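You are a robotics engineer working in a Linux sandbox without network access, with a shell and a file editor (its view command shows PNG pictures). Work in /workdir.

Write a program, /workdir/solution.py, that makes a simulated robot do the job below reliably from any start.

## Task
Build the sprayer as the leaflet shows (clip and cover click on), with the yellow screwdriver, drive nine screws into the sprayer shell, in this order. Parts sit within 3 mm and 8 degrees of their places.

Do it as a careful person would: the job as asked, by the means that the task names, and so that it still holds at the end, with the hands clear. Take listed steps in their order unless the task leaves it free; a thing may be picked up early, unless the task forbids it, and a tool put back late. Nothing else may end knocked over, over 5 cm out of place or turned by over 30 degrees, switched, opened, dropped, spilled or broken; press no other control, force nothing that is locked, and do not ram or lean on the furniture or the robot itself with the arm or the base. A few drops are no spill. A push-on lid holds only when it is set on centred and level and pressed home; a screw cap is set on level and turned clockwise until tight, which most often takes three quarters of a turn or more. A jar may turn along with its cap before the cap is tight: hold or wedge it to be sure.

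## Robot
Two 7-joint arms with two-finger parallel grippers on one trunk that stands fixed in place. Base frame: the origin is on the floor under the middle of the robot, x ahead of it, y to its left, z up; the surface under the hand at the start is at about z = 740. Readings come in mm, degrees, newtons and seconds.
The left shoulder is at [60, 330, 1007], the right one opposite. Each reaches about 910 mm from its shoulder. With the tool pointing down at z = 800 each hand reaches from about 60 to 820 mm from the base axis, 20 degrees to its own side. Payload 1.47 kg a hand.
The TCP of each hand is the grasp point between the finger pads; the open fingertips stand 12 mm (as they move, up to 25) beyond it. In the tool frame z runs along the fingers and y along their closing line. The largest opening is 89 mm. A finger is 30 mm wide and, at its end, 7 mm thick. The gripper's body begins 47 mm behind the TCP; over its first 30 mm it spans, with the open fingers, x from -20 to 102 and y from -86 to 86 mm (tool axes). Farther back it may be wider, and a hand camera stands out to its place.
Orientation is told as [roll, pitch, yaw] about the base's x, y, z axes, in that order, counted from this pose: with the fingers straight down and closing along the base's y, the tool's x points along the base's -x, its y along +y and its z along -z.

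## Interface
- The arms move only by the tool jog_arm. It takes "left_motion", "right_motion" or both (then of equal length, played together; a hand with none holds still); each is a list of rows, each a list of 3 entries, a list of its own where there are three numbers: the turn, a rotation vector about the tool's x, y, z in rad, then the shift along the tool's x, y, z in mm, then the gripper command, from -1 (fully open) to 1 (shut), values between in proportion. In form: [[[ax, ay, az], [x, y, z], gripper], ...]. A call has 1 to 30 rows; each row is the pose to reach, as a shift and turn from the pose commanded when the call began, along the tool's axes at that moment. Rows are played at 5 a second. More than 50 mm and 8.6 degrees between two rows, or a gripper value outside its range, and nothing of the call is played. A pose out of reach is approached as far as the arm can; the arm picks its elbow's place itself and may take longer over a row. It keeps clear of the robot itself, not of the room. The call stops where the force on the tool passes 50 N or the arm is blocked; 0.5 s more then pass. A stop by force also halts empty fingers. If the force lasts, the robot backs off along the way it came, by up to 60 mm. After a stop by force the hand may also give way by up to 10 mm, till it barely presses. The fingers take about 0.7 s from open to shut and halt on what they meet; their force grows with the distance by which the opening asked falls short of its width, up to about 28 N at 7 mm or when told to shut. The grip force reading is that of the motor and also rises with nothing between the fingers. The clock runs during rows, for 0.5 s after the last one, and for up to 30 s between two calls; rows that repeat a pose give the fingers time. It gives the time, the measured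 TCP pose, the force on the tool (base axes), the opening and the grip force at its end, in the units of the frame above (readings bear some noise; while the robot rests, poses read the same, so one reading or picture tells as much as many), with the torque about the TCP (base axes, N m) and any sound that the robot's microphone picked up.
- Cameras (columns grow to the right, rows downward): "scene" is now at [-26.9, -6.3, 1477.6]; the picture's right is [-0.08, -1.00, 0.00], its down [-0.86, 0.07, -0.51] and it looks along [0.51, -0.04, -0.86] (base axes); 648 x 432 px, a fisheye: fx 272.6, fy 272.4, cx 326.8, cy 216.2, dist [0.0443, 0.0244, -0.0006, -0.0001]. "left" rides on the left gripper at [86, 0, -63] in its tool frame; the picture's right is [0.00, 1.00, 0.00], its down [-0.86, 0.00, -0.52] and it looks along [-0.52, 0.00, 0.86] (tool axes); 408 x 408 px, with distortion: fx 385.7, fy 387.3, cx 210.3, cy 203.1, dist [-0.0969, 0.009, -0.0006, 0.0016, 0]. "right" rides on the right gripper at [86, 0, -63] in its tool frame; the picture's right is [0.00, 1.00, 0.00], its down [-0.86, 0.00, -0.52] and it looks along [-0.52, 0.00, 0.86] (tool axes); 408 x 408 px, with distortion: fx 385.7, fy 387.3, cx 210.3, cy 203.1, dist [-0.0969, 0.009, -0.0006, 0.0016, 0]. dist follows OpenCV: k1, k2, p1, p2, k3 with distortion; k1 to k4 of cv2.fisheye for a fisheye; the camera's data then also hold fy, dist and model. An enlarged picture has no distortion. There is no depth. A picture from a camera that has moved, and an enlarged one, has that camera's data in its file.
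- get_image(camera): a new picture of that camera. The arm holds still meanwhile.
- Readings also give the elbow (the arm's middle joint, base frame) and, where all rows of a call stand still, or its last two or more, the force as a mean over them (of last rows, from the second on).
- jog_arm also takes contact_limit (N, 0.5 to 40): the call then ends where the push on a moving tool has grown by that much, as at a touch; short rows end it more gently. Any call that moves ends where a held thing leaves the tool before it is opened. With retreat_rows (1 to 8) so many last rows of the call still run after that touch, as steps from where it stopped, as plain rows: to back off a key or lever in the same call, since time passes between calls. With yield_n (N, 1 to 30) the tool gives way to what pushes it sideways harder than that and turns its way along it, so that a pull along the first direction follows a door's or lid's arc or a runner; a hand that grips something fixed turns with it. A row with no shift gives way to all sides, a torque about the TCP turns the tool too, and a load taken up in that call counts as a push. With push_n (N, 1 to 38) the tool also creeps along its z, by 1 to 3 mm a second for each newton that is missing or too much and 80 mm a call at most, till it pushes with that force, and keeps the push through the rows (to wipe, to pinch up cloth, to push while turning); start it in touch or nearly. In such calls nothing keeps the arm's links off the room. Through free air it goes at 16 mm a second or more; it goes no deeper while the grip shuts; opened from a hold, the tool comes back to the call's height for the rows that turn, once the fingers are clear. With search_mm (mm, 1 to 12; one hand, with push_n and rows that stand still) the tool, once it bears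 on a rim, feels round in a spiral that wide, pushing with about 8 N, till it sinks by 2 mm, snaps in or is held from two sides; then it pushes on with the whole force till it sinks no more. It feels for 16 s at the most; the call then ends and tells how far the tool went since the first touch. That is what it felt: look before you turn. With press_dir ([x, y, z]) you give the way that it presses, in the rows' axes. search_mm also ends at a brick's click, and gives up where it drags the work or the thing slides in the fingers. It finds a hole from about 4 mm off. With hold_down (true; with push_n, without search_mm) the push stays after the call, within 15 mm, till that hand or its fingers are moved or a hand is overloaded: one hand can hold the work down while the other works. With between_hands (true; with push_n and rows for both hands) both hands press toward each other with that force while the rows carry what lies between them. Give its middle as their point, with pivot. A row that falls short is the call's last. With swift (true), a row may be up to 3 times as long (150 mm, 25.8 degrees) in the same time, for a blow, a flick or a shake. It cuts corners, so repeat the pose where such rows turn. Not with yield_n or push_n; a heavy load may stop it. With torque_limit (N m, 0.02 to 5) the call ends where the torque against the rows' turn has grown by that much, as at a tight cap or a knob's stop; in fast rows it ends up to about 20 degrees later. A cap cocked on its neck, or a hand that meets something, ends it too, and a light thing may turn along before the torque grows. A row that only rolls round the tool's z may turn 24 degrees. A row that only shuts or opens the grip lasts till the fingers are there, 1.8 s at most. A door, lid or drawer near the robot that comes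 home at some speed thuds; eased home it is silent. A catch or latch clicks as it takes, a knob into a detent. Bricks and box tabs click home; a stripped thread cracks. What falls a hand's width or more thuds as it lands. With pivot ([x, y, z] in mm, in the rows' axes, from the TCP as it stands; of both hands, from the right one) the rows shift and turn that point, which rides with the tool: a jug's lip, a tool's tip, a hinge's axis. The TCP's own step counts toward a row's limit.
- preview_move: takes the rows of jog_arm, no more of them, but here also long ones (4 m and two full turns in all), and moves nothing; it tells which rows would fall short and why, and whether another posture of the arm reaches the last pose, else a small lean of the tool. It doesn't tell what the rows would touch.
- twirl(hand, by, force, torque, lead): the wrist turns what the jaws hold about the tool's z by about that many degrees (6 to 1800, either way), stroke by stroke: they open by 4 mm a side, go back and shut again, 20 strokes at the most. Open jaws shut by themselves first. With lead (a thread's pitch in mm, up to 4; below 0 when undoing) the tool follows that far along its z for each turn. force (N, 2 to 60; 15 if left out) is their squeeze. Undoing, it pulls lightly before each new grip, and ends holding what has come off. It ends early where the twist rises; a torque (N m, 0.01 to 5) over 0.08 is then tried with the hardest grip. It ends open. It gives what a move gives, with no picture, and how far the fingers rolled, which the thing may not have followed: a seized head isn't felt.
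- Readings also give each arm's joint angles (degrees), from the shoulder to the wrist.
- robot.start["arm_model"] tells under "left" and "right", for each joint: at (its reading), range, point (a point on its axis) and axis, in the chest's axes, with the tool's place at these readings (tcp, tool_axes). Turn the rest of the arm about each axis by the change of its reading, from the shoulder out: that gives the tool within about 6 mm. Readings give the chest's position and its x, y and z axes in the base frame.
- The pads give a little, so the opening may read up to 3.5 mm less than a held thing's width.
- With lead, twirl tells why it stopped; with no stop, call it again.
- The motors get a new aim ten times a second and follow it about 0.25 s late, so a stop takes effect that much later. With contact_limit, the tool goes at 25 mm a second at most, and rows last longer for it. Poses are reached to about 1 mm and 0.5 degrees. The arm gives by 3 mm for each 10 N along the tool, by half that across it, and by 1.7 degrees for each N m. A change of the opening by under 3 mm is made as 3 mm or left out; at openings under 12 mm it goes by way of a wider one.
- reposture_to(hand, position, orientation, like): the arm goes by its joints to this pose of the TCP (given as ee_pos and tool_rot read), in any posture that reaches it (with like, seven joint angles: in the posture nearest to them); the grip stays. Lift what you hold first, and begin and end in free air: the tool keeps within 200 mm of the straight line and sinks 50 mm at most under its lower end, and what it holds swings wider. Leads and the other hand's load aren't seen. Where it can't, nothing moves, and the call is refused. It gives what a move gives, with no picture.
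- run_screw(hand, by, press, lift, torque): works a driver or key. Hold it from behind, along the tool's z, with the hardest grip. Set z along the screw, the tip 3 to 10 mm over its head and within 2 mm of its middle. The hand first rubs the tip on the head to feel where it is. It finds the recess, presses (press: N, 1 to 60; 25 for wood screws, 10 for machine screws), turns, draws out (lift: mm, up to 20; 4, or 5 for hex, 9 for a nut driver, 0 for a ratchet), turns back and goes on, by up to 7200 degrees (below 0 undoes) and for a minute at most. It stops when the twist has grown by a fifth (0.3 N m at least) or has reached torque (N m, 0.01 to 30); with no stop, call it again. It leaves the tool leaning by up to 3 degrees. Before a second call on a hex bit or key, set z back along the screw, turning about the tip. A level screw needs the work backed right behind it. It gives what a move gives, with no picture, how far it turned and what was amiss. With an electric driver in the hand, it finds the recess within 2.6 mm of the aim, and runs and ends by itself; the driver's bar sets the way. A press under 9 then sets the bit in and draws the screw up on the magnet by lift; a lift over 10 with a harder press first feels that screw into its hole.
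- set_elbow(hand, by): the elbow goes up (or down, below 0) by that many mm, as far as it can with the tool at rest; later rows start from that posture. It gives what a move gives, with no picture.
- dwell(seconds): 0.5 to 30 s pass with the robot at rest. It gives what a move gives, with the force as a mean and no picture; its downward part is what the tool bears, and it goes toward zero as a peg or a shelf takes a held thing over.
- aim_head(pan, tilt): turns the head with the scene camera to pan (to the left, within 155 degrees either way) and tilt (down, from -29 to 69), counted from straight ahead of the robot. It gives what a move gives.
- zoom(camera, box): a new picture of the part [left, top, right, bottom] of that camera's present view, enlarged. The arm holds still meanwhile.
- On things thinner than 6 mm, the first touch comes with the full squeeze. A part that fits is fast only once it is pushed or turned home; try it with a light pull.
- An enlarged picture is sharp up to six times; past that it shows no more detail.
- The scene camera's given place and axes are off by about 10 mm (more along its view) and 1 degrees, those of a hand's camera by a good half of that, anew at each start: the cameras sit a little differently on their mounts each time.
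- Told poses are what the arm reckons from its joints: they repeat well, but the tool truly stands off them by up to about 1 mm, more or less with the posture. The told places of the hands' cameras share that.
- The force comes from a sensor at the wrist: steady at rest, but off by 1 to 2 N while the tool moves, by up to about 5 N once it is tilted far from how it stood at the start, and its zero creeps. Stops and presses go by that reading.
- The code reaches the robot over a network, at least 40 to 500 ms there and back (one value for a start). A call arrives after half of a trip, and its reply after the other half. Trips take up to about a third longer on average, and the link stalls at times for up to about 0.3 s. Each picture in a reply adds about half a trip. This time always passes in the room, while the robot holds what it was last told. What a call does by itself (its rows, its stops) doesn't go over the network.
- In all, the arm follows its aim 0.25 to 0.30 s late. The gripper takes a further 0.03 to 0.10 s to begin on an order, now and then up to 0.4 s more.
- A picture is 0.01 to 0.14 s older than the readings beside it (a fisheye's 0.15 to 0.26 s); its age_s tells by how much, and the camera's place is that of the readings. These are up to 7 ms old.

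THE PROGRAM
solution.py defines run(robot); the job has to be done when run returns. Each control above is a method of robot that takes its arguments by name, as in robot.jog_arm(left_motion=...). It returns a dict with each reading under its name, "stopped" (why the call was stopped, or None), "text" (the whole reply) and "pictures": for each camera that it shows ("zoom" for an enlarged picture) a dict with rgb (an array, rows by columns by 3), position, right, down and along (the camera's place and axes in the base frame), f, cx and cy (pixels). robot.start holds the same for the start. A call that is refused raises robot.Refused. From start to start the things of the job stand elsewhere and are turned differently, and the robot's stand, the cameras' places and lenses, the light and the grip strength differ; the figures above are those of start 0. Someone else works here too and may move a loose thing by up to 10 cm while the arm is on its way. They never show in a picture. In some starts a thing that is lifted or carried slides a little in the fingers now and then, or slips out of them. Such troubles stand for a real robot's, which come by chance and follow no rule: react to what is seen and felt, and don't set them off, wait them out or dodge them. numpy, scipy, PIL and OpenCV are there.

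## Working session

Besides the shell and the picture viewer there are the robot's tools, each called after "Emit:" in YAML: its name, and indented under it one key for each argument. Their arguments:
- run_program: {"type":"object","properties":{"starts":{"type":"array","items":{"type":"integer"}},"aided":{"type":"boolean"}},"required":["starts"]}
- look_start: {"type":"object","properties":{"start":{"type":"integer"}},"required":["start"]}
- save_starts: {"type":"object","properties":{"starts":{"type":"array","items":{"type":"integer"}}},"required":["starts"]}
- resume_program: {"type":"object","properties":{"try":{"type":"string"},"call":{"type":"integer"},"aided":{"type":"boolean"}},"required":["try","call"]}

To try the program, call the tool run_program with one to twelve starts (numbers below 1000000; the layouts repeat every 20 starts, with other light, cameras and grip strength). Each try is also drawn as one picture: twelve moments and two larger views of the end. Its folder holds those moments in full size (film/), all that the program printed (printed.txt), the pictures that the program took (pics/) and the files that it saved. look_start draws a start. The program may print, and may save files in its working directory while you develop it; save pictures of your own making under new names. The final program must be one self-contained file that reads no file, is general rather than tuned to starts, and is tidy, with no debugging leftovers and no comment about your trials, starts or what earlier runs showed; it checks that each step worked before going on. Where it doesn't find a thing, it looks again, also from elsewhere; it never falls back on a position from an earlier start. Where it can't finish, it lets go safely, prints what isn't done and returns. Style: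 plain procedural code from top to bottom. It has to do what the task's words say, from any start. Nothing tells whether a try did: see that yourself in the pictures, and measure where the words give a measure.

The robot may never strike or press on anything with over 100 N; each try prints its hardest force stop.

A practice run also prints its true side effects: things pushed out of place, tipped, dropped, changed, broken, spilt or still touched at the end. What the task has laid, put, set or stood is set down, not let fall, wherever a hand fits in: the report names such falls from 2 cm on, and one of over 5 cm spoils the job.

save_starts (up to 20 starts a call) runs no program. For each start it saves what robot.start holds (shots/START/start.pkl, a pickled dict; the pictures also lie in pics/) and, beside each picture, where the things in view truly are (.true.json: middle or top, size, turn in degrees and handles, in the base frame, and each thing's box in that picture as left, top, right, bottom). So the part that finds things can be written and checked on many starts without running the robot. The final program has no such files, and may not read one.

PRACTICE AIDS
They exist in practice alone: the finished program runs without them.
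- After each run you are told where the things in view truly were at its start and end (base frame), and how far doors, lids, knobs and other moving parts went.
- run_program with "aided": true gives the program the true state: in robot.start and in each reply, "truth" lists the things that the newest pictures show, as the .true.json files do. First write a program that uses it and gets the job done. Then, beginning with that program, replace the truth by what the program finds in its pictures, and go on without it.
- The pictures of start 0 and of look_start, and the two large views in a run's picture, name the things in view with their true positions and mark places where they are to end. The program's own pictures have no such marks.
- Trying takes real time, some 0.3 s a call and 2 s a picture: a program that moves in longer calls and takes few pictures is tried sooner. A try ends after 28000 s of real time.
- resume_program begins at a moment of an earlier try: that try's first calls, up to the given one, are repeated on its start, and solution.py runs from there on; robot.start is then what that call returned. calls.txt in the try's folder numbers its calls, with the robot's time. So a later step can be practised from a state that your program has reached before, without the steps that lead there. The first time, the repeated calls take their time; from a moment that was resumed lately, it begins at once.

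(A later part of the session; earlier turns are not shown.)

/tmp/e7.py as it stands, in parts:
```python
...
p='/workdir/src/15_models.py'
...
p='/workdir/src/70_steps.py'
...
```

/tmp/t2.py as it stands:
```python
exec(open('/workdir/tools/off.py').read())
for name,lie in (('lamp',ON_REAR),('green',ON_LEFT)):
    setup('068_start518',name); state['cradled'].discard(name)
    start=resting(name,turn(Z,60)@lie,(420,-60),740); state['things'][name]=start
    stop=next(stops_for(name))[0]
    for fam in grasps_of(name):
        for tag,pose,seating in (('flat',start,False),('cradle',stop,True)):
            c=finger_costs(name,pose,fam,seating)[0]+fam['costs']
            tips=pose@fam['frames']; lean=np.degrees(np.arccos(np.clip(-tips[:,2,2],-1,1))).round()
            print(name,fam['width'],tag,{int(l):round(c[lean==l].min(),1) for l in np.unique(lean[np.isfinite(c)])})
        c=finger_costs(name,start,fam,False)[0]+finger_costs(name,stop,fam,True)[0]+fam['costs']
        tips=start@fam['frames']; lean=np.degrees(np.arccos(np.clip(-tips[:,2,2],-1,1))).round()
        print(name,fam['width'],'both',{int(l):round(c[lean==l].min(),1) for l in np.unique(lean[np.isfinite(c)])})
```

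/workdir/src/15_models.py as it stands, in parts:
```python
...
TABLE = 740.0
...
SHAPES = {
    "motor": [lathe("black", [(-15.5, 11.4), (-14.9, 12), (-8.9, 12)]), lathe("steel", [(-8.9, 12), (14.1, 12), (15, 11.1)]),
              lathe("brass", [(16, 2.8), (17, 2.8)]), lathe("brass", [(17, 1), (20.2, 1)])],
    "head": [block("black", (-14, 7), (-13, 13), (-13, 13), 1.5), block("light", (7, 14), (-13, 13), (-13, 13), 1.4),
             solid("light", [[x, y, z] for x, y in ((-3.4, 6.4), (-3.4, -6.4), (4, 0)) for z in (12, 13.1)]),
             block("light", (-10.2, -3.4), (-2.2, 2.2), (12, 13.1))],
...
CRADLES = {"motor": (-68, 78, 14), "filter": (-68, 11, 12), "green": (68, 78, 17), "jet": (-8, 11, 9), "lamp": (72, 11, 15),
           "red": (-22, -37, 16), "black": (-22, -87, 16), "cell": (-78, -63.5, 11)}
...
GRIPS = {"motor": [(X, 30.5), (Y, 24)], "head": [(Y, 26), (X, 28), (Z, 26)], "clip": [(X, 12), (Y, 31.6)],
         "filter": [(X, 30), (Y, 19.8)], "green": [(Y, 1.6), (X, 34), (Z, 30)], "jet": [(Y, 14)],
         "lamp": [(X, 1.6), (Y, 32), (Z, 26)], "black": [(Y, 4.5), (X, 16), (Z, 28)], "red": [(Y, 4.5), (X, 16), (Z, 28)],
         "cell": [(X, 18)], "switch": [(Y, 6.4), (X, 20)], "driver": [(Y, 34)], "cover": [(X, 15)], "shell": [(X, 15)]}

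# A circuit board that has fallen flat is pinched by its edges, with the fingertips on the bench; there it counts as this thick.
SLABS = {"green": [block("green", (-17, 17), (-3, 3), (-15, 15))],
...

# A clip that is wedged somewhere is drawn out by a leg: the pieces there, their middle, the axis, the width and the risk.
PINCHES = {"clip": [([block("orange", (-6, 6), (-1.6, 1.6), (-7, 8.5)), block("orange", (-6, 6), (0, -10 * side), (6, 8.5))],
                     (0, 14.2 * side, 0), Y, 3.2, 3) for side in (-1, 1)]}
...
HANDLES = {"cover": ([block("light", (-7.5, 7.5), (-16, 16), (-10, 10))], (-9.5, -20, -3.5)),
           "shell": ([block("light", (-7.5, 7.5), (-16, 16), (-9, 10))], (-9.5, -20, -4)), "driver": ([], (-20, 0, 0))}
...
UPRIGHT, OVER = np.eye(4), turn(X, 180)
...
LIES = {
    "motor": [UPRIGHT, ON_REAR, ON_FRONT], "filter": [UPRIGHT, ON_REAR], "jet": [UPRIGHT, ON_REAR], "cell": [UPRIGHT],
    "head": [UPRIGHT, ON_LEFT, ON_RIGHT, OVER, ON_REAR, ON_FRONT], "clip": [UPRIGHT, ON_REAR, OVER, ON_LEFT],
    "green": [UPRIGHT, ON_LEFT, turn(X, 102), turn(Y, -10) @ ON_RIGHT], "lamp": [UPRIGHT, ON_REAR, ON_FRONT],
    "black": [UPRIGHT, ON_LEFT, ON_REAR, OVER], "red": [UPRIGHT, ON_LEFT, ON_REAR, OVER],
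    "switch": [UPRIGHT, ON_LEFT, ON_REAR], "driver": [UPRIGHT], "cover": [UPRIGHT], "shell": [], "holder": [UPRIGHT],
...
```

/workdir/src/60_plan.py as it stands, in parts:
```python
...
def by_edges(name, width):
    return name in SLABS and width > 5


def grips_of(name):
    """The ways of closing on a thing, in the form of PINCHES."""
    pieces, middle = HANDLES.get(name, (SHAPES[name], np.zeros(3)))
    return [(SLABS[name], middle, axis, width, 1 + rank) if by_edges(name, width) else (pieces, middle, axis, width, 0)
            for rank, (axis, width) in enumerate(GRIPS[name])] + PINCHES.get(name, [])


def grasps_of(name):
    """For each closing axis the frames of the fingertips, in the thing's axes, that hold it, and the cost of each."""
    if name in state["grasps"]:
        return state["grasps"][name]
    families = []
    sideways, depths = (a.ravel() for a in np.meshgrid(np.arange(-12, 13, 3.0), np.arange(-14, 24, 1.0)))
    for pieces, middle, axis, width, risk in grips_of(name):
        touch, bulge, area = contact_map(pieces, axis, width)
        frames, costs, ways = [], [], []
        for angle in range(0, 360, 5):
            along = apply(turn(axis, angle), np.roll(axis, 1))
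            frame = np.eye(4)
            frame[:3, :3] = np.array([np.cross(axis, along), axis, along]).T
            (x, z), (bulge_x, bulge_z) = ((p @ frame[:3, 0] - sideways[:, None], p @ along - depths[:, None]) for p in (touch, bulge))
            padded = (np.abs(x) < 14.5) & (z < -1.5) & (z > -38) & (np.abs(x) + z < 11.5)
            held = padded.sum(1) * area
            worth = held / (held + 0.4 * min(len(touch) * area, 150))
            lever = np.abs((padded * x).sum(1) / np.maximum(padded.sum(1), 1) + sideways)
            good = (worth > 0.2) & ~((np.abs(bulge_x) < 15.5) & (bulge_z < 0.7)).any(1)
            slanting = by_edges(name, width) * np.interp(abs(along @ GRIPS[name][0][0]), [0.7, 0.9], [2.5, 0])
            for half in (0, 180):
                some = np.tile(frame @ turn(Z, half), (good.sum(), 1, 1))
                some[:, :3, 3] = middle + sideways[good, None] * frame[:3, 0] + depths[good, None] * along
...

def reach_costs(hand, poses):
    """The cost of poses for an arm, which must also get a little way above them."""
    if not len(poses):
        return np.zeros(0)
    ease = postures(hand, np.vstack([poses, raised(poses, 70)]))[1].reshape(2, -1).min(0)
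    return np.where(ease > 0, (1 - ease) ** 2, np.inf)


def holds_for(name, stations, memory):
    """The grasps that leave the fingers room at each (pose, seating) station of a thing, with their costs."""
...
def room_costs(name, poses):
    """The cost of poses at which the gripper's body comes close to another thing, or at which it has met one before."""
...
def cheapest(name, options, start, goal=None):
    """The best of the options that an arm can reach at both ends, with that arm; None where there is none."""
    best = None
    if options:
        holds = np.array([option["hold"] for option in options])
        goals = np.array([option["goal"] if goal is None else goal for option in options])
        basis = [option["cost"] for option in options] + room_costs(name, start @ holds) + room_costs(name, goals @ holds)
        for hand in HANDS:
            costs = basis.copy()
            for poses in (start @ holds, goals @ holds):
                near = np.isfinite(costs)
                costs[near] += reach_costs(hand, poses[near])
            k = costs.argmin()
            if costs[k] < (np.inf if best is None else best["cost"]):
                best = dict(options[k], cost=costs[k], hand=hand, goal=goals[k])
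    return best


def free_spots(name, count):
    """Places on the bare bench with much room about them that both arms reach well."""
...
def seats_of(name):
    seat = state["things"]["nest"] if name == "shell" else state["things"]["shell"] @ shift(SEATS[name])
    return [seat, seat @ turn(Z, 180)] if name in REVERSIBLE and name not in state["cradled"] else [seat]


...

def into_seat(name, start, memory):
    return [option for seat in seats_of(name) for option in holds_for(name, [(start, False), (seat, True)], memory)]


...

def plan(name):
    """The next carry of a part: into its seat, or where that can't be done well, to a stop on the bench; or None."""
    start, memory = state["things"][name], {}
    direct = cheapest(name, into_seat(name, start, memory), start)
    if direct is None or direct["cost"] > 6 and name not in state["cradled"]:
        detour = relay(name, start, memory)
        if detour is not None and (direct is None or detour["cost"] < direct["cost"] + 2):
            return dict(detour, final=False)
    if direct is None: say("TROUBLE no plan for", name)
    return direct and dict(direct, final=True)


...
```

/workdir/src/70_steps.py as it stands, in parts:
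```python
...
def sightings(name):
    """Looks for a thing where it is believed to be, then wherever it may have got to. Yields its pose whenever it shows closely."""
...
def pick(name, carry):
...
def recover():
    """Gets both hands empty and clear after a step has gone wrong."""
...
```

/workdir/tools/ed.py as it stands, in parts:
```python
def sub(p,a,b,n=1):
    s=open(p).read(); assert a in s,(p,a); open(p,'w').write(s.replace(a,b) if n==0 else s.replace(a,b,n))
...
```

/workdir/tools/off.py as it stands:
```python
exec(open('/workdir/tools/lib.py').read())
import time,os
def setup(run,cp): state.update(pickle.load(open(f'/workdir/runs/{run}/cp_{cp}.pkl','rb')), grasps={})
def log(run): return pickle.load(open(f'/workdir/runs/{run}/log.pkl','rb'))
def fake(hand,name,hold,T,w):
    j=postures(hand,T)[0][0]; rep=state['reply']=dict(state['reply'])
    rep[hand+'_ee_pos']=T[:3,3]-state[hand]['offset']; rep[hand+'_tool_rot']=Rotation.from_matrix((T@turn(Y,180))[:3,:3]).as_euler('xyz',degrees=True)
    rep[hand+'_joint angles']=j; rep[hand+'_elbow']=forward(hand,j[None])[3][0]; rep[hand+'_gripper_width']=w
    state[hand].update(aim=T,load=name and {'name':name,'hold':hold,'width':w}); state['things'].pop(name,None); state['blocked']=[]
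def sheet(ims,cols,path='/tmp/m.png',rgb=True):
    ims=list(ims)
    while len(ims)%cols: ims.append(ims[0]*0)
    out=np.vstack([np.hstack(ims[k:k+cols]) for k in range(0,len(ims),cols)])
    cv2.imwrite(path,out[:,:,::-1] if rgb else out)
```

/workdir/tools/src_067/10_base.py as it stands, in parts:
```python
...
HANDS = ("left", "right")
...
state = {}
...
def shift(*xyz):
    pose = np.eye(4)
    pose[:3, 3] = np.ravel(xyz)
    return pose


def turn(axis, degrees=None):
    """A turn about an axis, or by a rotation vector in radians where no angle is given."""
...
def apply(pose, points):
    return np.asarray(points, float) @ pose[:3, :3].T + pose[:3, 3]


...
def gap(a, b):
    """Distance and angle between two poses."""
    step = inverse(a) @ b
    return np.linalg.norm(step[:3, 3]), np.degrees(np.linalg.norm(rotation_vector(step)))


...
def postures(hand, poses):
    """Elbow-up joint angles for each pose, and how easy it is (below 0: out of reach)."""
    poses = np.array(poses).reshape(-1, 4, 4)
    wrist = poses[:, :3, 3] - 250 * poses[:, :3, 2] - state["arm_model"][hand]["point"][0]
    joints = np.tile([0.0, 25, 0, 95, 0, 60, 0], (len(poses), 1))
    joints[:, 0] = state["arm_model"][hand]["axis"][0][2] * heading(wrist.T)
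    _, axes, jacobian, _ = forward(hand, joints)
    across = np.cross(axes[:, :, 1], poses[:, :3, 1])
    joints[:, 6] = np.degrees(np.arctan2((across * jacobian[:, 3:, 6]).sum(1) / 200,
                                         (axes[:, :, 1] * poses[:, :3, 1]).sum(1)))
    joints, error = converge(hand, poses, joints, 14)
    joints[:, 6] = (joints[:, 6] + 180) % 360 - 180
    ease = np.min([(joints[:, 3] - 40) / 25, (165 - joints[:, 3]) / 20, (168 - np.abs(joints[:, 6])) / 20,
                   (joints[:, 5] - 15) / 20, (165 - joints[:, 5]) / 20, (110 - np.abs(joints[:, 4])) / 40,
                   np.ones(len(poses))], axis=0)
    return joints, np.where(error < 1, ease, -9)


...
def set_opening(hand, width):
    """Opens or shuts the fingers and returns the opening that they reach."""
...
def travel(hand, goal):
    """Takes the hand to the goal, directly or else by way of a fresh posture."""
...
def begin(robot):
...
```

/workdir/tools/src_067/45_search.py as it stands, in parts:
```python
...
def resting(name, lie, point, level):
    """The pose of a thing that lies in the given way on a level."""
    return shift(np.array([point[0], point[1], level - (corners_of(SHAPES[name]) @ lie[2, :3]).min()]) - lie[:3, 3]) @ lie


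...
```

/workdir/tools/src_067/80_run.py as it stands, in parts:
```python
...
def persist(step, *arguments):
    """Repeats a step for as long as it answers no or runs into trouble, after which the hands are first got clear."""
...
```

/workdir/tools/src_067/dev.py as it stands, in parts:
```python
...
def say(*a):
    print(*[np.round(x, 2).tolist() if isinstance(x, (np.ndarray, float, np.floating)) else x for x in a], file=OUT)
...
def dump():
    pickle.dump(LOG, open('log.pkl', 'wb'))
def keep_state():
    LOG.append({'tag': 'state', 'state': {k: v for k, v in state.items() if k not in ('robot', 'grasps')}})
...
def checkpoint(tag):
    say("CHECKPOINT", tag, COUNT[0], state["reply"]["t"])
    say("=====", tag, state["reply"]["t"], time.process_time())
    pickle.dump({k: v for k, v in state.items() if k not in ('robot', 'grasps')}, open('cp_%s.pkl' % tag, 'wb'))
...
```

```bash
cd /workdir; python - <<'E'
exec(open('/workdir/tools/ed.py').read())
s=open('src/15_models.py').read()
a=s.index('# A circuit board that has fallen flat'); b=s.index('# A clip that is wedged')
s=s[:a]+'''# A circuit board that has fallen flat is pinched by its edges, with the fingertips pressed on the bench.
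SLABS = ("green", "lamp")

'''+s[b:]
open('src/15_models.py','w').write(s)
s=open('src/60_plan.py').read()
a=s.index('def grips_of('); b=s.index('def grasps_of(')
s=s[:a]+s[b:]
open('src/60_plan.py','w').write(s)
sub('src/60_plan.py','''    families = []
''','''    families, whole = [], HANDLES.get(name, (SHAPES[name], np.zeros(3)))
    grips = [(*whole, axis, width, (1 + rank) * by_edges(name, width)) for rank, (axis, width) in enumerate(GRIPS[name])]
''')
sub('src/60_plan.py','in grips_of(name):','in grips + PINCHES.get(name, []):')
sub('src/60_plan.py','''        frames, costs, ways = [], [], []
''','''        frames, costs, ways, pad_end = [], [], [], 1.8 if by_edges(name, width) else -1.5
''')
sub('src/60_plan.py','(z < -1.5) & (z > -38) & (np.abs(x) + z < 11.5)','(z < pad_end) & (z > -38) & (np.abs(x) + z < 13 + pad_end)')
E
python /tmp/t2.py | sed 's/np.float64//g' | grep -v "1.6 "; python /tmp/t1.py
```

```text
lamp 32 flat {0: (3.2), 5: (3.7), 10: (4.5), 15: (4.9), 20: (5.2), 25: (5.5), 30: (6.2), 35: (7.0), 40: (7.9), 45: (8.7), 50: (9.0), 55: (9.4), 60: (9.7), 65: (10.0)}
lamp 32 cradle {0: (6.0), 5: (6.1), 10: (6.2), 15: (6.3), 20: (6.4), 25: (6.5), 30: (6.6), 35: (6.8), 40: (6.9), 45: (6.9), 50: (6.4), 55: (5.9), 60: (5.5), 65: (5.3)}
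lamp 32 both {25: (7.5), 30: (7.9), 35: (8.4), 40: (9.1), 45: (9.6), 50: (9.9), 55: (9.9), 60: (10.2), 65: (10.5)}
lamp 26 flat {0: (4.4), 5: (5.2), 10: (5.8), 15: (6.0), 20: (6.5), 25: (6.7), 30: (7.3), 35: (8.1), 40: (8.9), 45: (9.8), 50: (10.2), 55: (10.3), 60: (10.6), 65: (11.0)}
lamp 26 cradle {}
lamp 26 both {}
green 34 flat {0: (3.2), 5: (3.8), 10: (4.5), 15: (5.0), 20: (5.3), 25: (5.6), 30: (6.2), 35: (7.1), 40: (7.9), 45: (8.8), 50: (9.1), 55: (9.4), 60: (9.7), 65: (10.0)}
green 34 cradle {0: (6.0), 5: (6.0), 10: (6.1), 15: (6.2), 20: (6.3), 25: (6.5), 30: (6.6), 35: (6.7), 40: (6.9), 45: (6.9), 50: (6.3), 55: (5.9), 60: (5.5), 65: (5.3)}
green 34 both {25: (7.5), 30: (7.8), 35: (8.4), 40: (8.9), 45: (9.8), 50: (9.8), 55: (9.9), 60: (10.2), 65: (10.3)}
green 30 flat {0: (4.3), 5: (4.9), 10: (5.6), 15: (6.1), 20: (6.4), 25: (6.7), 30: (7.4), 35: (8.2), 40: (9.0), 45: (9.9), 50: (10.2), 55: (10.5), 60: (10.8), 65: (11.1)}
green 30 cradle {}
green 30 both {}
   right False 12.3 3.2 lean 37.0 5.0 tip [ -1.3  14.2 -12.2] goal [326.  48. 746.] [1. 0. 0.]
5.884624004364014
   right False 12.42 3.2 lean 35.0 0.0 tip [ -1.4  14.2 -12. ] goal [326.  48. 746.] [1. 0. 0.]
5.503341197967529
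   left False 9.99 32 lean 30.0 60.0 tip [6.6 0.  0.3] goal [569.  96. 761.] [-0.  0.  1.]
   left False 9.13 32 lean 30.0 60.0 tip [6.6 0.  0.3] goal [569.  96. 761.] [-0.  0.  1.]
   left False 9.13 32 lean 30.0 60.0 tip [6.6 0.  0.3] goal [569.  96. 761.] [-0.  0.  1.]
   left False 28.77 26 lean 30.0 60.0 tip [ 6.7 -3.1  0. ] goal [569.  96. 764.] [-0.  1. -0.]
   right False 12.0 32 lean 65.0 25.0 tip [12.3  0.   5.1] goal [569.  96. 761.] [ 0. -0.  1.]
   left False 10.94 32 lean 40.0 50.0 tip [7.9 0.  2.8] goal [569.  96. 761.] [-0.  0.  1.]
   left False 29.11 26 lean 30.0 60.0 tip [6.9 0.5 0. ] goal [569.  96. 764.] [-0.  1. -0.]
   left False 9.15 32 lean 30.0 60.0 tip [6.6 0.  0.3] goal [569.  96. 761.] [-0.  0.  1.]
   left False 28.77 26 lean 30.0 60.0 tip [ 6.7 -3.1  0. ] goal [569.  96. 764.] [-0.  1. -0.]
   left False 33.15 32 lean 0.0 0.0 tip [ 0.9  0.  -9. ] goal [ 426. -120.  741.] [1. 0. 0.]
   left False 29.45 26 lean 35.0 55.0 tip [ 7.7 -1.9  0. ] goal [569.  96. 764.] [-0.  1. -0.]
   left False 29.53 26 lean 30.0 60.0 tip [6.7 3.1 0. ] goal [569.  96. 764.] [-0. -1.  0.]
14.006443500518799
   right False 12.3 34 lean 60.0 30.0 tip [  0.  -11.7   2.2] goal [635. 108. 763.] [ 0. -0.  1.]
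   right False 12.16 34 lean 65.0 25.0 tip [  0.  -12.3   5. ] goal [635. 108. 763.] [ 0. -0.  1.]
   left False 32.83 34 lean 2.0 2.0 tip [ 0.  -2.2  0.4] goal [426.   0. 744.] [ 0.   1.  -0.2]
   left False 32.83 34 lean 2.0 2.0 tip [ 0.  -2.2  0.4] goal [426.   0. 744.] [ 0.   1.  -0.2]
   left False 33.33 30 lean 0.0 0.0 tip [-0. -1.  0.] goal [ 426. -120.  741.] [ 0. -1.  0.]
   left False 32.22 34 lean 0.0 0.0 tip [ 0.  -0.7  0. ] goal [ 426. -120.  741.] [ 0. -1.  0.]
   left False 32.85 34 lean 2.0 2.0 tip [ 0.  -2.2  0.4] goal [426.   0. 744.] [ 0.   1.  -0.2]
   right False 36.47 34 lean 13.0 13.0 tip [  0.    0.1 -13.3] goal [426.   0. 744.] [ 0.   1.  -0.2]
```

```bash
cd /workdir; python - <<'E'
exec(open('/workdir/tools/ed.py').read())
s=open('src/60_plan.py').read()
a=s.index('def into_seat('); b=s.index('def plan(name)')
s=s[:a]+'''def holds_into(name, start, goals, memory):
    return [option for goal in goals for option in holds_for(name, [(start, False), (goal, True)], memory)]


def in_cradle(name, lie):
    """The poses of a circuit board that stands in its cradle in a given way; none for other things."""
    board = state["things"].get("board")
    return [resting(name, board @ turn(Z, yaw) @ lie, apply(board, CRADLES[name]), TABLE + 8)
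            for yaw in (0, 180) if name in SLABS and board is not None]


def stops_for(name):
    """Yields groups of poses, alike but for their yaw, in which a thing can be left to be grasped anew."""
    yield from filter(None, (in_cradle(name, turn(GRIPS[name][0][0], angle)) for angle in (0, 90, -90)))
    for spot in free_spots(name, 4):
        for lie in LIES[name][name in SLABS:]:
            yield [resting(name, turn(Z, yaw) @ lie, spot, TABLE) for yaw in range(0, 360, 30)]


def relay(name, start, memory):
    """The best carry to a stop from which a thing gets into its seat or upright into its cradle, or at least lies better."""
    best = None
    for count, stops in enumerate(stops_for(name)):
        if count >= len(LIES[name]) and best is not None and best["cost"] < 14:
            break
        there = holds_into(name, start, stops[:1], memory)
        onward = there and holds_into(name, stops[0], seats_of(name) + in_cradle(name, UPRIGHT), memory)
        for stop in stops:
            first = cheapest(name, there, start, stop) if max(gap(start, stop)) > 25 else None
            if first is not None:
                second = cheapest(name, onward, stop)
                cost = first["cost"] + (second["cost"] if second else 20 - 3 * stop[2, 2] + 9 * (stop[2, :3] @ start[2, :3] > 0.9))
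                if best is None or cost < best["cost"]:
                    best = dict(first, cost=cost)
    return best


'''+s[b:]
s=s.replace('into_seat(name, start, memory), start)','holds_into(name, start, seats_of(name), memory), start)')
open('src/60_plan.py','w').write(s)
E
grep -n into_seat src/*.py; python /tmp/t1.py
cat > /tmp/t3.py <<'E'
exec(open('/workdir/tools/off.py').read())
name='green'
setup('068_start518',name); state['cradled'].discard(name)
for lie,yaw in ((1,0),(2,120),(2,200),(3,100)):
    start=resting(name,turn(Z,yaw)@LIES[name][lie],(420,-60),740); state['things'][name]=start
    opts=holds_into(name,start,in_cradle(name,UPRIGHT),{})
    print(lie,yaw,len(opts))
    for o in opts:
        a,b=(start@o['hold'])[None],(o['goal']@o['hold'])[None]
        l=lambda p:round(np.degrees(np.arccos(-p[0,2,2])))
        if l(b)>45: print('  ',round(o['cost'],1),l(a),l(b),room_costs(name,a),room_costs(name,b),[ (reach_costs(h,a)[0].round(1),reach_costs(h,b)[0].round(1)) for h in HANDS])
E
python /tmp/t3.py | sed 's/np.float64//g' | head -70
```

```text
   right False 12.3 3.2 lean 37.0 5.0 tip [ -1.3  14.2 -12.2] goal [326.  48. 746.] [1. 0. 0.]
5.052651882171631
   right False 12.42 3.2 lean 35.0 0.0 tip [ -1.4  14.2 -12. ] goal [326.  48. 746.] [1. 0. 0.]
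4.911093473434448
   left False 9.41 32 lean 30.0 60.0 tip [6.6 0.  0.3] goal [569.  96. 761.] [-0.  0.  1.]
   left False 8.56 32 lean 30.0 60.0 tip [6.6 0.  0.3] goal [569.  96. 761.] [-0.  0.  1.]
   left False 8.56 32 lean 30.0 60.0 tip [6.6 0.  0.3] goal [569.  96. 761.] [-0.  0.  1.]
   left False 11.05 32 lean 0.0 0.0 tip [0.9 0.  0. ] goal [426.   0. 741.] [1. 0. 0.]
   right False 11.42 32 lean 65.0 25.0 tip [12.3  0.   5.1] goal [569.  96. 761.] [ 0. -0.  1.]
   left False 10.37 32 lean 40.0 50.0 tip [7.9 0.  2.8] goal [569.  96. 761.] [-0.  0.  1.]
   right False 11.05 32 lean 0.0 0.0 tip [0.9 0.  0. ] goal [426.   0. 741.] [1. 0. 0.]
   left False 8.58 32 lean 30.0 60.0 tip [6.6 0.  0.3] goal [569.  96. 761.] [-0.  0.  1.]
   left False 11.05 32 lean 0.0 0.0 tip [0.9 0.  0. ] goal [426.   0. 741.] [1. 0. 0.]
   left False 12.05 32 lean 0.0 0.0 tip [ 0.9  0.  -9. ] goal [426.   0. 741.] [1. 0. 0.]
   left False 12.27 26 lean 0.0 0.0 tip [ 1.2 -0.   0. ] goal [426.   0. 741.] [1. 0. 0.]
   left False 11.05 32 lean 0.0 0.0 tip [0.9 0.  0. ] goal [426.   0. 741.] [1. 0. 0.]
7.656451225280762
   right False 11.51 34 lean 60.0 30.0 tip [  0.  -11.7   2.2] goal [635. 108. 763.] [ 0. -0.  1.]
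   right False 11.36 34 lean 65.0 25.0 tip [  0.  -12.3   5. ] goal [635. 108. 763.] [ 0. -0.  1.]
   left False 32.83 34 lean 2.0 2.0 tip [ 0.  -2.2  0.4] goal [426.   0. 744.] [ 0.   1.  -0.2]
   left False 32.83 34 lean 2.0 2.0 tip [ 0.  -2.2  0.4] goal [426.   0. 744.] [ 0.   1.  -0.2]
   left False 14.84 30 lean 0.0 0.0 tip [-0. -1.  0.] goal [426.   0. 741.] [ 0. -1.  0.]
   left False 13.73 34 lean 0.0 0.0 tip [ 0.  -0.7  0. ] goal [426.   0. 741.] [ 0. -1.  0.]
   left False 32.85 34 lean 2.0 2.0 tip [ 0.  -2.2  0.4] goal [426.   0. 744.] [ 0.   1.  -0.2]
   right False 36.47 34 lean 13.0 13.0 tip [  0.    0.1 -13.3] goal [426.   0. 744.] [ 0.   1.  -0.2]
1 0 36
   8.9 40 50 [0.] [1.28] [((inf), (inf)), ((0.0), (inf))]
   8.9 40 50 [0.] [inf] [((inf), (inf)), ((0.0), (inf))]
   8.4 35 55 [0.] [inf] [((inf), (inf)), ((0.0), (inf))]
   8.4 35 55 [0.] [inf] [((inf), (inf)), ((0.0), (inf))]
   7.8 30 60 [0.] [inf] [((inf), (inf)), ((0.0), (inf))]
   7.8 30 60 [0.] [inf] [((inf), (inf)), ((0.0), (inf))]
   7.5 25 65 [0.] [inf] [((inf), (inf)), ((0.0), (inf))]
   7.5 25 65 [0.] [inf] [((inf), (inf)), ((0.0), (inf))]
   8.9 40 50 [0.] [inf] [((inf), (inf)), ((0.0), (inf))]
   8.9 40 50 [0.] [inf] [((inf), (inf)), ((0.0), (inf))]
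   8.4 35 55 [0.] [inf] [((inf), (inf)), ((0.0), (inf))]
   8.4 35 55 [0.] [inf] [((inf), (inf)), ((0.0), (inf))]
   7.8 30 60 [0.] [inf] [((inf), (inf)), ((0.0), (inf))]
   7.8 30 60 [0.] [inf] [((inf), (inf)), ((0.0), (inf))]
   7.5 25 65 [0.] [inf] [((inf), (inf)), ((0.0), (inf))]
   7.5 25 65 [0.] [inf] [((inf), (inf)), ((0.0), (inf))]
2 120 24
   7.4 37 65 [0.] [inf] [((0.0), (inf)), ((inf), (inf))]
   7.4 37 65 [inf] [inf] [((0.0), (inf)), ((0.0), (inf))]
   7.7 42 60 [0.45] [inf] [((0.0), (inf)), ((inf), (inf))]
   7.7 42 60 [inf] [inf] [((0.0), (inf)), ((0.0), (inf))]
   8.3 47 55 [inf] [inf] [((0.0), (inf)), ((inf), (inf))]
   8.3 47 55 [inf] [inf] [((0.0), (inf)), ((0.0), (inf))]
   9.0 52 50 [inf] [inf] [((0.0), (inf)), ((inf), (inf))]
   9.0 52 50 [inf] [inf] [((0.0), (inf)), ((0.0), (inf))]
   7.4 37 65 [0.] [inf] [((0.0), (inf)), ((inf), (inf))]
   7.4 37 65 [inf] [inf] [((0.0), (inf)), ((0.0), (inf))]
   7.7 42 60 [0.45] [inf] [((0.0), (inf)), ((inf), (inf))]
   7.7 42 60 [inf] [inf] [((0.0), (inf)), ((0.0), (inf))]
   8.3 47 55 [inf] [inf] [((0.0), (inf)), ((inf), (inf))]
   8.3 47 55 [inf] [inf] [((0.0), (inf)), ((0.0), (inf))]
   9.0 52 50 [inf] [inf] [((0.0), (inf)), ((inf), (inf))]
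   9.0 52 50 [inf] [inf] [((0.0), (inf)), ((0.0), (inf))]
2 200 24
   7.4 37 65 [0.] [inf] [((inf), (inf)), ((0.0), (inf))]
   7.4 37 65 [0.] [inf] [((inf), (inf)), ((0.0), (inf))]
   7.7 42 60 [0.] [inf] [((inf), (inf)), ((0.0), (inf))]
   7.7 42 60 [0.81] [inf] [((inf), (inf)), ((0.0), (inf))]
   8.3 47 55 [0.] [inf] [((inf), (inf)), ((0.0), (inf))]
   8.3 47 55 [inf] [inf] [((inf), (inf)), ((0.0), (inf))]
   9.0 52 50 [0.] [inf] [((inf), (inf)), ((0.0), (inf))]
   9.0 52 50 [inf] [inf] [((inf), (inf)), ((0.0), (inf))]
   7.4 37 65 [0.] [inf] [((inf), (inf)), ((0.0), (inf))]
   7.4 37 65 [0.] [inf] [((inf), (inf)), ((0.0), (inf))]
   7.7 42 60 [0.] [inf] [((inf), (inf)), ((0.0), (inf))]
   7.7 42 60 [0.81] [inf] [((inf), (inf)), ((0.0), (inf))]
   8.3 47 55 [0.] [inf] [((inf), (inf)), ((0.0), (inf))]
   8.3 47 55 [inf] [inf] [((inf), (inf)), ((0.0), (inf))]
   9.0 52 50 [0.] [inf] [((inf), (inf)), ((0.0), (inf))]
   9.0 52 50 [inf] [inf] [((inf), (inf)), ((0.0), (inf))]
3 100 0
```

```bash
cd /workdir; cat > /tmp/t3.py <<'E'
exec(open('/workdir/tools/off.py').read())
name='green'
setup('068_start518',name); state['cradled'].discard(name)
print(state['arm_model']['left']['range'])
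start=resting(name,turn(Z,200)@LIES[name][2],(420,-60),740); state['things'][name]=start
opts=holds_into(name,start,in_cradle(name,UPRIGHT),{})
for o in opts:
    a,b=(start@o['hold'])[None],(o['goal']@o['hold'])[None]
    l=lambda p:round(np.degrees(np.arccos(-p[0,2,2])))
    if b[0,0,2]>0: print('  ',round(o['cost'],1),l(a),l(b),room_costs(name,a),room_costs(name,b),[(postures(h,b)[0][0].round(),postures(h,b)[1].round(1)) for h in HANDS])
E
python /tmp/t3.py | sed 's/np.float64//g; s/array//g' | head -70
```

```text
[[-175.0, 175.0], [-116.0, 118.0], [-175.0, 175.0], [-3.0, 181.0], [-175.0, 175.0], [-95.0, 178.0], [-175.0, 175.0]]
   7.4 37 65 [0.] [inf] [(([  68.,   42.,  -38.,  119., -127.,   30.,   -4.]), ([-0.4])), (([ 96.,  86., -74., 101., -43., -13., -52.]), ([-1.4]))]
   7.4 37 65 [0.] [inf] [(([  68.,   42.,  -38.,  119., -127.,   30.,  176.]), ([-0.4])), (([ 96.,  86., -74., 101., -43., -13., 128.]), ([-1.4]))]
   7.7 42 60 [0.] [inf] [(([ 95.,  89., -78., 126., -38., -31., -54.]), ([-2.3])), (([ 91.,  77., -67., 100., -44., -11., -61.]), ([-1.3]))]
   7.7 42 60 [0.81] [inf] [(([ 95.,  89., -78., 126., -38., -31., 126.]), ([-2.3])), (([ 91.,  77., -67., 100., -44., -11., 119.]), ([-1.3]))]
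   8.3 47 55 [0.] [inf] [(([ 91.,  80., -77., 125., -45., -29., -57.]), ([-2.2])), (([ 86.,  67., -59., 100., -46.,  -7., -70.]), ([-1.1]))]
   8.3 47 55 [inf] [inf] [(([ 91.,  80., -77., 125., -45., -29., 123.]), ([-2.2])), (([ 86.,  67., -59., 100., -46.,  -7., 110.]), ([-1.1]))]
   9.0 52 50 [0.] [inf] [(([ 86.,  70., -73., 123., -52., -25., -61.]), ([-2.])), (([ 79.,  60., -49., 100., -40.,  -3., -84.]), ([-0.9]))]
   9.0 52 50 [inf] [inf] [(([ 86.,  70., -73., 123., -52., -25., 119.]), ([-2.])), (([ 79.,  60., -49., 100., -40.,  -3.,  96.]), ([-0.9]))]
   9.5 57 45 [0.] [inf] [(([ 78.,  55., -63., 122., -52., -17., -73.]), ([-1.6])), (([ 71.,  54., -39.,  98., -37.,   2., -95.]), ([-0.6]))]
   9.5 57 45 [inf] [0.48] [(([ 78.,  55., -63., 122., -52., -17., 107.]), ([-1.6])), (([ 71.,  54., -39.,  98., -37.,   2.,  85.]), ([-0.6]))]
   9.8 62 40 [0.] [0.] [(([ 68.,  43., -50., 122., -49.,  -8., -87.]), ([-1.1])), (([  65.,   50.,  -30.,   97.,  -31.,    7., -107.]), ([-0.4]))]
   9.8 62 40 [inf] [0.] [(([ 68.,  43., -50., 122., -49.,  -8.,  93.]), ([-1.1])), (([ 64.,  50., -30.,  97., -31.,   7.,  73.]), ([-0.4]))]
```

```bash
cd /workdir; python - <<'E'
exec(open('/workdir/tools/ed.py').read())
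sub('src/10_base.py','''                   (joints[:, 5] - 15) / 20, (165 - joints[:, 5]) / 20, (110 - np.abs(joints[:, 4])) / 40,
                   np.ones(len(poses))], axis=0)''','''                   np.interp(joints[:, 5], [-60, 15, 35], [-0.4, 0, 1]), (165 - joints[:, 5]) / 20,
                   (110 - np.abs(joints[:, 4])) / 40], axis=0)''')
sub('src/10_base.py','(below 0: out of reach)','(below 0: strained, or out of reach)')
sub('src/60_plan.py','''def reach_costs(hand, poses):
    """The cost of poses for an arm, which must also get a little way above them."""''','''def reach_costs(hand, poses, strain=0):
    """The cost of poses for an arm, which must also get a little way above them, with no more than a given strain."""''')
sub('src/60_plan.py','np.where(ease > 0, (1 - ease) ** 2, np.inf)','np.where(ease > -strain, (1 - ease) ** 2 + (ease < 0), np.inf)')
sub('src/60_plan.py','reach_costs(hand, poses[near])','reach_costs(hand, poses[near], 0.3 * (name in SLABS and name not in state["cradled"]))')
E
python /tmp/t1.py
cat > /tmp/main5.py <<'E'
def lose(name, where, tip, rng):
    state["things"][name] = next(sightings(name))
    start = state["things"][name]
    carry = cheapest(name, holds_into(name, start, seats_of(name), {}), start); hand = carry["hand"]
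    pick(name, carry)
    if where == "bench":
        spot = np.array(free_spots(name, 3)[rng.integers(2)])
    else:
        spot = apply(state["things"]["board"], CRADLES[name])[:2] + rng.uniform(-12, 12, 2)
    here = state[hand]["aim"]
    goal = shift(*spot, TABLE + 85) @ turn(Z, rng.uniform(-40, 40)) @ shift(-here[:3, 3]) @ here @ turn(X, tip)
    travel(hand, goal)
    set_opening(hand, 20)
    state[hand]["load"] = None; state["lost"][name] = np.array([*spot, TABLE + 30])
    recover()

def run(robot):
    rng = np.random.default_rng(int(robot.start["left_ee_pos"][0] * 10))
    try:
        begin(robot); persist(calibrate); persist(take_stock); checkpoint("lamp")
        for name in ("green", "lamp"):
            for where in ("board", "bench"):
                try:
                    lose(name, where, rng.choice([-15, 15]), rng)
                    say("=== CASE", name, where, state["reply"]["t"])
                    persist(fit_part, name)
                    say("=== RESULT ok", name, where, state["reply"]["t"])
                except Exception as e:
                    say("=== RESULT failed", name, where, e, state["reply"]["t"]); recover(); break
    finally:
        keep_state(); dump()
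E
tools/build.sh /tmp/main5.py
```

```text
   right False 12.3 3.2 lean 37.0 5.0 tip [ -1.3  14.2 -12.2] goal [326.  48. 746.] [1. 0. 0.]
5.200141429901123
   right False 12.42 3.2 lean 35.0 0.0 tip [ -1.4  14.2 -12. ] goal [326.  48. 746.] [1. 0. 0.]
4.970803260803223
   left False 9.41 32 lean 30.0 60.0 tip [6.6 0.  0.3] goal [569.  96. 761.] [-0.  0.  1.]
   left False 8.56 32 lean 30.0 60.0 tip [6.6 0.  0.3] goal [569.  96. 761.] [-0.  0.  1.]
   left False 8.56 32 lean 30.0 60.0 tip [6.6 0.  0.3] goal [569.  96. 761.] [-0.  0.  1.]
   left False 11.05 32 lean 0.0 0.0 tip [0.9 0.  0. ] goal [426.   0. 741.] [1. 0. 0.]
   left False 10.78 32 lean 30.0 60.0 tip [6.6 0.  0.3] goal [569.  96. 761.] [-0.  0.  1.]
   left False 10.37 32 lean 40.0 50.0 tip [7.9 0.  2.8] goal [569.  96. 761.] [-0.  0.  1.]
   right False 11.05 32 lean 0.0 0.0 tip [0.9 0.  0. ] goal [426.   0. 741.] [1. 0. 0.]
   left False 8.58 32 lean 30.0 60.0 tip [6.6 0.  0.3] goal [569.  96. 761.] [-0.  0.  1.]
   left False 10.64 32 lean 30.0 60.0 tip [6.6 0.  0.3] goal [569.  96. 761.] [-0.  0.  1.]
   left False 12.05 32 lean 0.0 0.0 tip [ 0.9  0.  -9. ] goal [426.   0. 741.] [1. 0. 0.]
   left False 12.27 26 lean 0.0 0.0 tip [ 1.2 -0.   0. ] goal [426.   0. 741.] [1. 0. 0.]
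   left False 11.05 32 lean 0.0 0.0 tip [0.9 0.  0. ] goal [426.   0. 741.] [1. 0. 0.]
7.413500547409058
   right False 11.51 34 lean 60.0 30.0 tip [  0.  -11.7   2.2] goal [635. 108. 763.] [ 0. -0.  1.]
   right False 11.36 34 lean 65.0 25.0 tip [  0.  -12.3   5. ] goal [635. 108. 763.] [ 0. -0.  1.]
   right False 15.08 34 lean 2.0 2.0 tip [ 0.  -2.2  0.4] goal [410. 120. 744.] [ 0.   1.  -0.2]
   right False 12.57 34 lean 62.0 40.0 tip [ 0.   8.  -4.5] goal [635. 108. 763.] [-0.  0.  1.]
   left False 14.84 30 lean 0.0 0.0 tip [-0. -1.  0.] goal [426.   0. 741.] [ 0. -1.  0.]
   left False 13.73 34 lean 0.0 0.0 tip [ 0.  -0.7  0. ] goal [426.   0. 741.] [ 0. -1.  0.]
   left False 15.11 34 lean 2.0 2.0 tip [ 0.  -2.2  0.4] goal [ 426. -120.  744.] [ 0.   1.  -0.2]
   left False 18.71 34 lean 13.0 13.0 tip [  0.    0.1 -13.3] goal [426.   0. 744.] [ 0.   1.  -0.2]
built
```

Emit:
run_program:
  starts: [518,511,512,515,513,516]

```text
start 518: the program ran to its end; ended at 563 s after 360 calls; force stops 0; side effects: none; picture: runs/071_start518/film.png
truly, at the start (base frame, mm): pump motor middle [617.0, 243.0, 760.0], turned -93.0 degrees; pump head middle [747.0, -12.0, 753.0], turned 107.0 degrees; green circuit board middle [632.0, 108.0, 763.0], turned -83.0 degrees; line filter middle [551.0, 235.0, 758.0], turned -93.0 degrees; brass jet middle [560.0, 165.0, 755.0], turned 98.0 degrees; blue lamp board middle [568.0, 96.0, 761.0], turned -83.0 degrees; red contact middle [509.0, 183.0, 762.0], turned -83.0 degrees; black contact middle [459.0, 177.0, 762.0], turned -83.0 degrees; sprayer cell middle [476.0, 236.0, 757.0], turned -83.0 degrees; teal micro switch middle [563.0, 303.0, 750.0], turned 177.0 degrees; orange motor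 clip middle [805.0, 5.0, 746.0], turned -161.0 degrees; sprayer cover middle [496.0, -409.0, 753.0], turned -89.0 degrees; yellow screwdriver middle [656.0, -373.0, 757.0], turned -2.0 degrees; sprayer shell middle [603.0, -100.0, 771.0], turned -90.0 degrees; grey parts board middle [549.0, 166.0, 749.0], turned -83.0 degrees
truly, at the end (base frame, mm): pump motor middle [617.0, 244.0, 760.0], turned -86.0 degrees; pump head middle [747.0, -12.0, 753.0], turned 107.0 degrees; green circuit board middle [633.0, 109.0, 763.0], turned -84.0 degrees; line filter middle [551.0, 236.0, 758.0], turned -86.0 degrees; brass jet middle [560.0, 165.0, 755.0], turned 97.0 degrees; blue lamp board middle [663.0, -190.0, 781.0], turned -90.0 degrees; red contact middle [509.0, 184.0, 762.0], turned -83.0 degrees; black contact middle [460.0, 178.0, 762.0], turned -83.0 degrees; sprayer cell middle [476.0, 236.0, 757.0], turned -83.0 degrees; teal micro switch middle [563.0, 303.0, 750.0], turned 177.0 degrees; orange motor clip middle [805.0, 5.0, 746.0], turned -161.0 degrees; sprayer cover middle [496.0, -409.0, 753.0], turned -89.0 degrees; yellow screwdriver middle [656.0, -373.0, 757.0], turned -2.0 degrees; sprayer shell middle [603.0, -99.0, 771.0], turned -90.0 degrees

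start 511: the program ran to its end; ended at 1445 s after 512 calls; force stops 0; side effects: none; picture: runs/071_start511/film.png
truly, at the start (base frame, mm): pump motor middle [519.0, 295.0, 760.0], turned -106.0 degrees; pump head middle [628.0, 152.0, 753.0], turned -36.0 degrees; green circuit board middle [505.0, 160.0, 763.0], turned -95.0 degrees; line filter middle [452.0, 301.0, 758.0], turned -106.0 degrees; brass jet middle [446.0, 230.0, 755.0], turned 86.0 degrees; blue lamp board middle [440.0, 161.0, 761.0], turned -95.0 degrees; red contact middle [400.0, 259.0, 762.0], turned -95.0 degrees; black contact middle [351.0, 263.0, 762.0], turned -95.0 degrees; sprayer cell middle [379.0, 317.0, 757.0], turned -95.0 degrees; orange motor clip middle [365.0, 412.0, 746.0], turned -112.0 degrees; sprayer cover middle [540.0, -395.0, 753.0], turned 10.0 degrees; yellow screwdriver middle [484.0, -218.0, 757.0], turned -105.0 degrees; sprayer shell middle [503.0, -50.0, 771.0], turned -90.0 degrees; grey parts board middle [436.0, 234.0, 749.0], turned -95.0 degrees; leaflet middle [774.0, 88.0, 873.0], turned -93.0 degrees
truly, at the end (base frame, mm): pump motor middle [519.0, 295.0, 760.0], turned -105.0 degrees; pump head middle [628.0, 152.0, 753.0], turned -36.0 degrees; green circuit board middle [539.0, 159.0, 749.0], turned -151.0 degrees; line filter middle [452.0, 301.0, 758.0], turned -111.0 degrees; brass jet middle [446.0, 230.0, 755.0], turned 86.0 degrees; blue lamp board middle [563.0, -140.0, 781.0], turned -90.0 degrees; red contact middle [401.0, 259.0, 762.0], turned -95.0 degrees; black contact middle [351.0, 263.0, 762.0], turned -95.0 degrees; sprayer cell middle [379.0, 317.0, 757.0], turned -95.0 degrees; orange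 motor clip middle [365.0, 412.0, 746.0], turned -112.0 degrees; sprayer cover middle [540.0, -395.0, 753.0], turned 10.0 degrees; yellow screwdriver middle [484.0, -218.0, 757.0], turned -105.0 degrees; sprayer shell middle [503.0, -49.0, 771.0], turned -90.0 degrees; grey parts board middle [436.0, 234.0, 749.0], turned -95.0 degrees

start 512: the program ran to its end; ended at 1068 s after 620 calls; force stops 0; side effects: none; picture: runs/071_start512/film.png
truly, at the start (base frame, mm): pump motor middle [545.0, 270.0, 760.0], turned -98.0 degrees; pump head middle [367.0, 337.0, 756.0], turned 50.0 degrees; green circuit board middle [537.0, 134.0, 763.0], turned -93.0 degrees; line filter middle [478.0, 273.0, 758.0], turned -98.0 degrees; brass jet middle [475.0, 202.0, 755.0], turned 87.0 degrees; blue lamp board middle [471.0, 133.0, 761.0], turned -93.0 degrees; red contact middle [428.0, 229.0, 762.0], turned -93.0 degrees; black contact middle [378.0, 232.0, 762.0], turned -93.0 degrees; sprayer cell middle [405.0, 287.0, 757.0], turned -93.0 degrees; teal micro switch middle [569.0, 213.0, 756.0], turned 112.0 degrees; orange motor clip middle [331.0, 18.0, 746.0], turned 43.0 degrees; sprayer cover middle [475.0, -418.0, 753.0], turned -104.0 degrees; yellow screwdriver middle [713.0, -312.0, 757.0], turned 129.0 degrees; sprayer shell middle [503.0, -100.0, 771.0], turned -90.0 degrees; grey parts board middle [465.0, 206.0, 749.0], turned -93.0 degrees
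truly, at the end (base frame, mm): pump motor middle [546.0, 261.0, 760.0], turned -99.0 degrees; pump head middle [367.0, 333.0, 753.0], turned 52.0 degrees; green circuit board middle [560.0, -98.0, 777.0], turned -90.0 degrees; line filter middle [479.0, 265.0, 758.0], turned -99.0 degrees; brass jet middle [476.0, 192.0, 755.0], turned 87.0 degrees; blue lamp board middle [562.0, -190.0, 781.0], turned -89.0 degrees; red contact middle [428.0, 222.0, 762.0], turned -93.0 degrees; black contact middle [379.0, 225.0, 762.0], turned -94.0 degrees; sprayer cell middle [406.0, 279.0, 757.0], turned -93.0 degrees; teal micro switch middle [569.0, 204.0, 756.0], turned 112.0 degrees; sprayer cover middle [475.0, -418.0, 753.0], turned -104.0 degrees; yellow screwdriver middle [713.0, -312.0, 757.0], turned 129.0 degrees; sprayer shell middle [503.0, -100.0, 771.0], turned -90.0 degrees; leaflet middle [801.0, 5.0, 873.0], turned -98.0 degrees

start 515: the program ran to its end; ended at 1088 s after 654 calls; force stops 0; side effects: none; picture: runs/071_start515/film.png
truly, at the start (base frame, mm): pump motor middle [453.0, 230.0, 760.0], turned -84.0 degrees; pump head middle [586.0, 72.0, 753.0], turned 42.0 degrees; green circuit board middle [491.0, 100.0, 763.0], turned -73.0 degrees; line filter middle [389.0, 211.0, 758.0], turned -84.0 degrees; brass jet middle [410.0, 143.0, 755.0], turned 107.0 degrees; blue lamp board middle [430.0, 77.0, 761.0], turned -73.0 degrees; red contact middle [356.0, 153.0, 762.0], turned -73.0 degrees; sprayer cell middle [315.0, 199.0, 757.0], turned -73.0 degrees; orange motor clip middle [621.0, 129.0, 746.0], turned 57.0 degrees; sprayer cover middle [477.0, -475.0, 753.0], turned -149.0 degrees; yellow screwdriver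 middle [621.0, -124.0, 757.0], turned 7.0 degrees; sprayer shell middle [453.0, -150.0, 771.0], turned -90.0 degrees; grey parts board middle [399.0, 143.0, 749.0], turned -73.0 degrees; leaflet middle [769.0, 2.0, 873.0], turned -92.0 degrees
truly, at the end (base frame, mm): pump motor middle [455.0, 244.0, 760.0], turned -72.0 degrees; pump head middle [586.0, 72.0, 753.0], turned 42.0 degrees; green circuit board middle [511.0, -148.0, 777.0], turned -90.0 degrees; line filter middle [391.0, 223.0, 758.0], turned -72.0 degrees; brass jet middle [413.0, 154.0, 755.0], turned 108.0 degrees; blue lamp board middle [513.0, -240.0, 781.0], turned -90.0 degrees; red contact middle [360.0, 163.0, 762.0], turned -71.0 degrees; sprayer cell middle [317.0, 209.0, 757.0], turned -71.0 degrees; orange motor clip middle [621.0, 129.0, 746.0], turned 57.0 degrees; sprayer cover middle [477.0, -475.0, 753.0], turned -149.0 degrees; yellow screwdriver middle [621.0, -124.0, 757.0], turned 7.0 degrees; sprayer shell middle [453.0, -150.0, 771.0], turned -90.0 degrees

start 513: the program ran to its end; ended at 798 s after 482 calls; force stops 0; side effects: none; picture: runs/071_start513/film.png
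truly, at the start (base frame, mm): pump motor middle [483.0, 180.0, 760.0], turned -101.0 degrees; pump head middle [566.0, 97.0, 753.0], turned 60.0 degrees; green circuit board middle [481.0, 44.0, 763.0], turned -90.0 degrees; line filter middle [416.0, 181.0, 758.0], turned -101.0 degrees; brass jet middle [416.0, 110.0, 755.0], turned 90.0 degrees; blue lamp board middle [416.0, 41.0, 761.0], turned -90.0 degrees; red contact middle [368.0, 135.0, 762.0], turned -90.0 degrees; black contact middle [318.0, 135.0, 762.0], turned -90.0 degrees; sprayer cell middle [342.0, 191.0, 757.0], turned -90.0 degrees; orange motor clip middle [435.0, 322.0, 746.0], turned 27.0 degrees; sprayer cover middle [471.0, -460.0, 753.0], turned 170.0 degrees; yellow screwdriver middle [614.0, 2.0, 757.0], turned -170.0 degrees; sprayer shell middle [453.0, -150.0, 771.0], turned -90.0 degrees; grey parts board middle [406.0, 113.0, 749.0], turned -90.0 degrees; motor stock box middle [763.0, 360.0, 770.0], turned -88.0 degrees; motor stock box middle [758.0, 450.0, 770.0], turned -93.0 degrees
truly, at the end (base frame, mm): pump motor middle [483.0, 179.0, 760.0], turned -98.0 degrees; pump head middle [566.0, 97.0, 753.0], turned 60.0 degrees; green circuit board middle [511.0, -147.0, 777.0], turned -90.0 degrees; line filter middle [416.0, 180.0, 758.0], turned -98.0 degrees; brass jet middle [415.0, 109.0, 755.0], turned 90.0 degrees; blue lamp board middle [513.0, -240.0, 781.0], turned -90.0 degrees; black contact middle [318.0, 135.0, 762.0], turned -90.0 degrees; sprayer cell middle [342.0, 191.0, 757.0], turned -91.0 degrees; teal micro switch middle [256.0, 161.0, 750.0], turned 89.0 degrees; orange motor clip middle [435.0, 322.0, 746.0], turned 27.0 degrees; sprayer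 cover middle [471.0, -460.0, 753.0], turned 170.0 degrees; yellow screwdriver middle [614.0, 2.0, 757.0], turned -170.0 degrees; sprayer shell middle [453.0, -150.0, 771.0], turned -90.0 degrees; leaflet middle [785.0, -42.0, 873.0], turned -91.0 degrees; grey parts board middle [405.0, 112.0, 749.0], turned -90.0 degrees

start 516: the program ran to its end; ended at 974 s after 508 calls; force stops 0; side effects: none; picture: runs/071_start516/film.png
truly, at the start (base frame, mm): pump motor middle [548.0, 235.0, 760.0], turned -108.0 degrees; pump head middle [658.0, -116.0, 753.0], turned -66.0 degrees; green circuit board middle [531.0, 100.0, 763.0], turned -96.0 degrees; line filter middle [482.0, 242.0, 758.0], turned -108.0 degrees; brass jet middle [474.0, 172.0, 755.0], turned 84.0 degrees; blue lamp board middle [466.0, 103.0, 761.0], turned -96.0 degrees; red contact middle [429.0, 202.0, 762.0], turned -96.0 degrees; black contact middle [379.0, 207.0, 762.0], turned -96.0 degrees; sprayer cell middle [409.0, 260.0, 757.0], turned -96.0 degrees; teal micro switch middle [626.0, 180.0, 750.0], turned 165.0 degrees; orange motor clip middle [591.0, 240.0, 750.0], turned -6.0 degrees; sprayer cover middle [562.0, -489.0, 753.0], turned 35.0 degrees; yellow screwdriver middle [435.0, -276.0, 757.0], turned -52.0 degrees; sprayer shell middle [503.0, -100.0, 771.0], turned -90.0 degrees; grey parts board middle [464.0, 176.0, 749.0], turned -96.0 degrees
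truly, at the end (base frame, mm): pump motor middle [548.0, 234.0, 760.0], turned -105.0 degrees; pump head middle [658.0, -116.0, 753.0], turned -66.0 degrees; green circuit board middle [561.0, -98.0, 777.0], turned -90.0 degrees; line filter middle [482.0, 242.0, 758.0], turned -106.0 degrees; brass jet middle [473.0, 171.0, 755.0], turned 84.0 degrees; blue lamp board middle [482.0, 149.0, 747.0], turned -14.0 degrees; red contact middle [429.0, 202.0, 762.0], turned -97.0 degrees; black contact middle [379.0, 208.0, 762.0], turned -97.0 degrees; sprayer cell middle [409.0, 260.0, 757.0], turned -97.0 degrees; teal micro switch middle [626.0, 180.0, 750.0], turned 165.0 degrees; orange motor clip middle [591.0, 239.0, 750.0], turned -7.0 degrees; sprayer cover middle [562.0, -489.0, 753.0], turned 35.0 degrees; yellow screwdriver middle [435.0, -276.0, 757.0], turned -52.0 degrees; sprayer shell middle [503.0, -100.0, 771.0], turned -90.0 degrees
```

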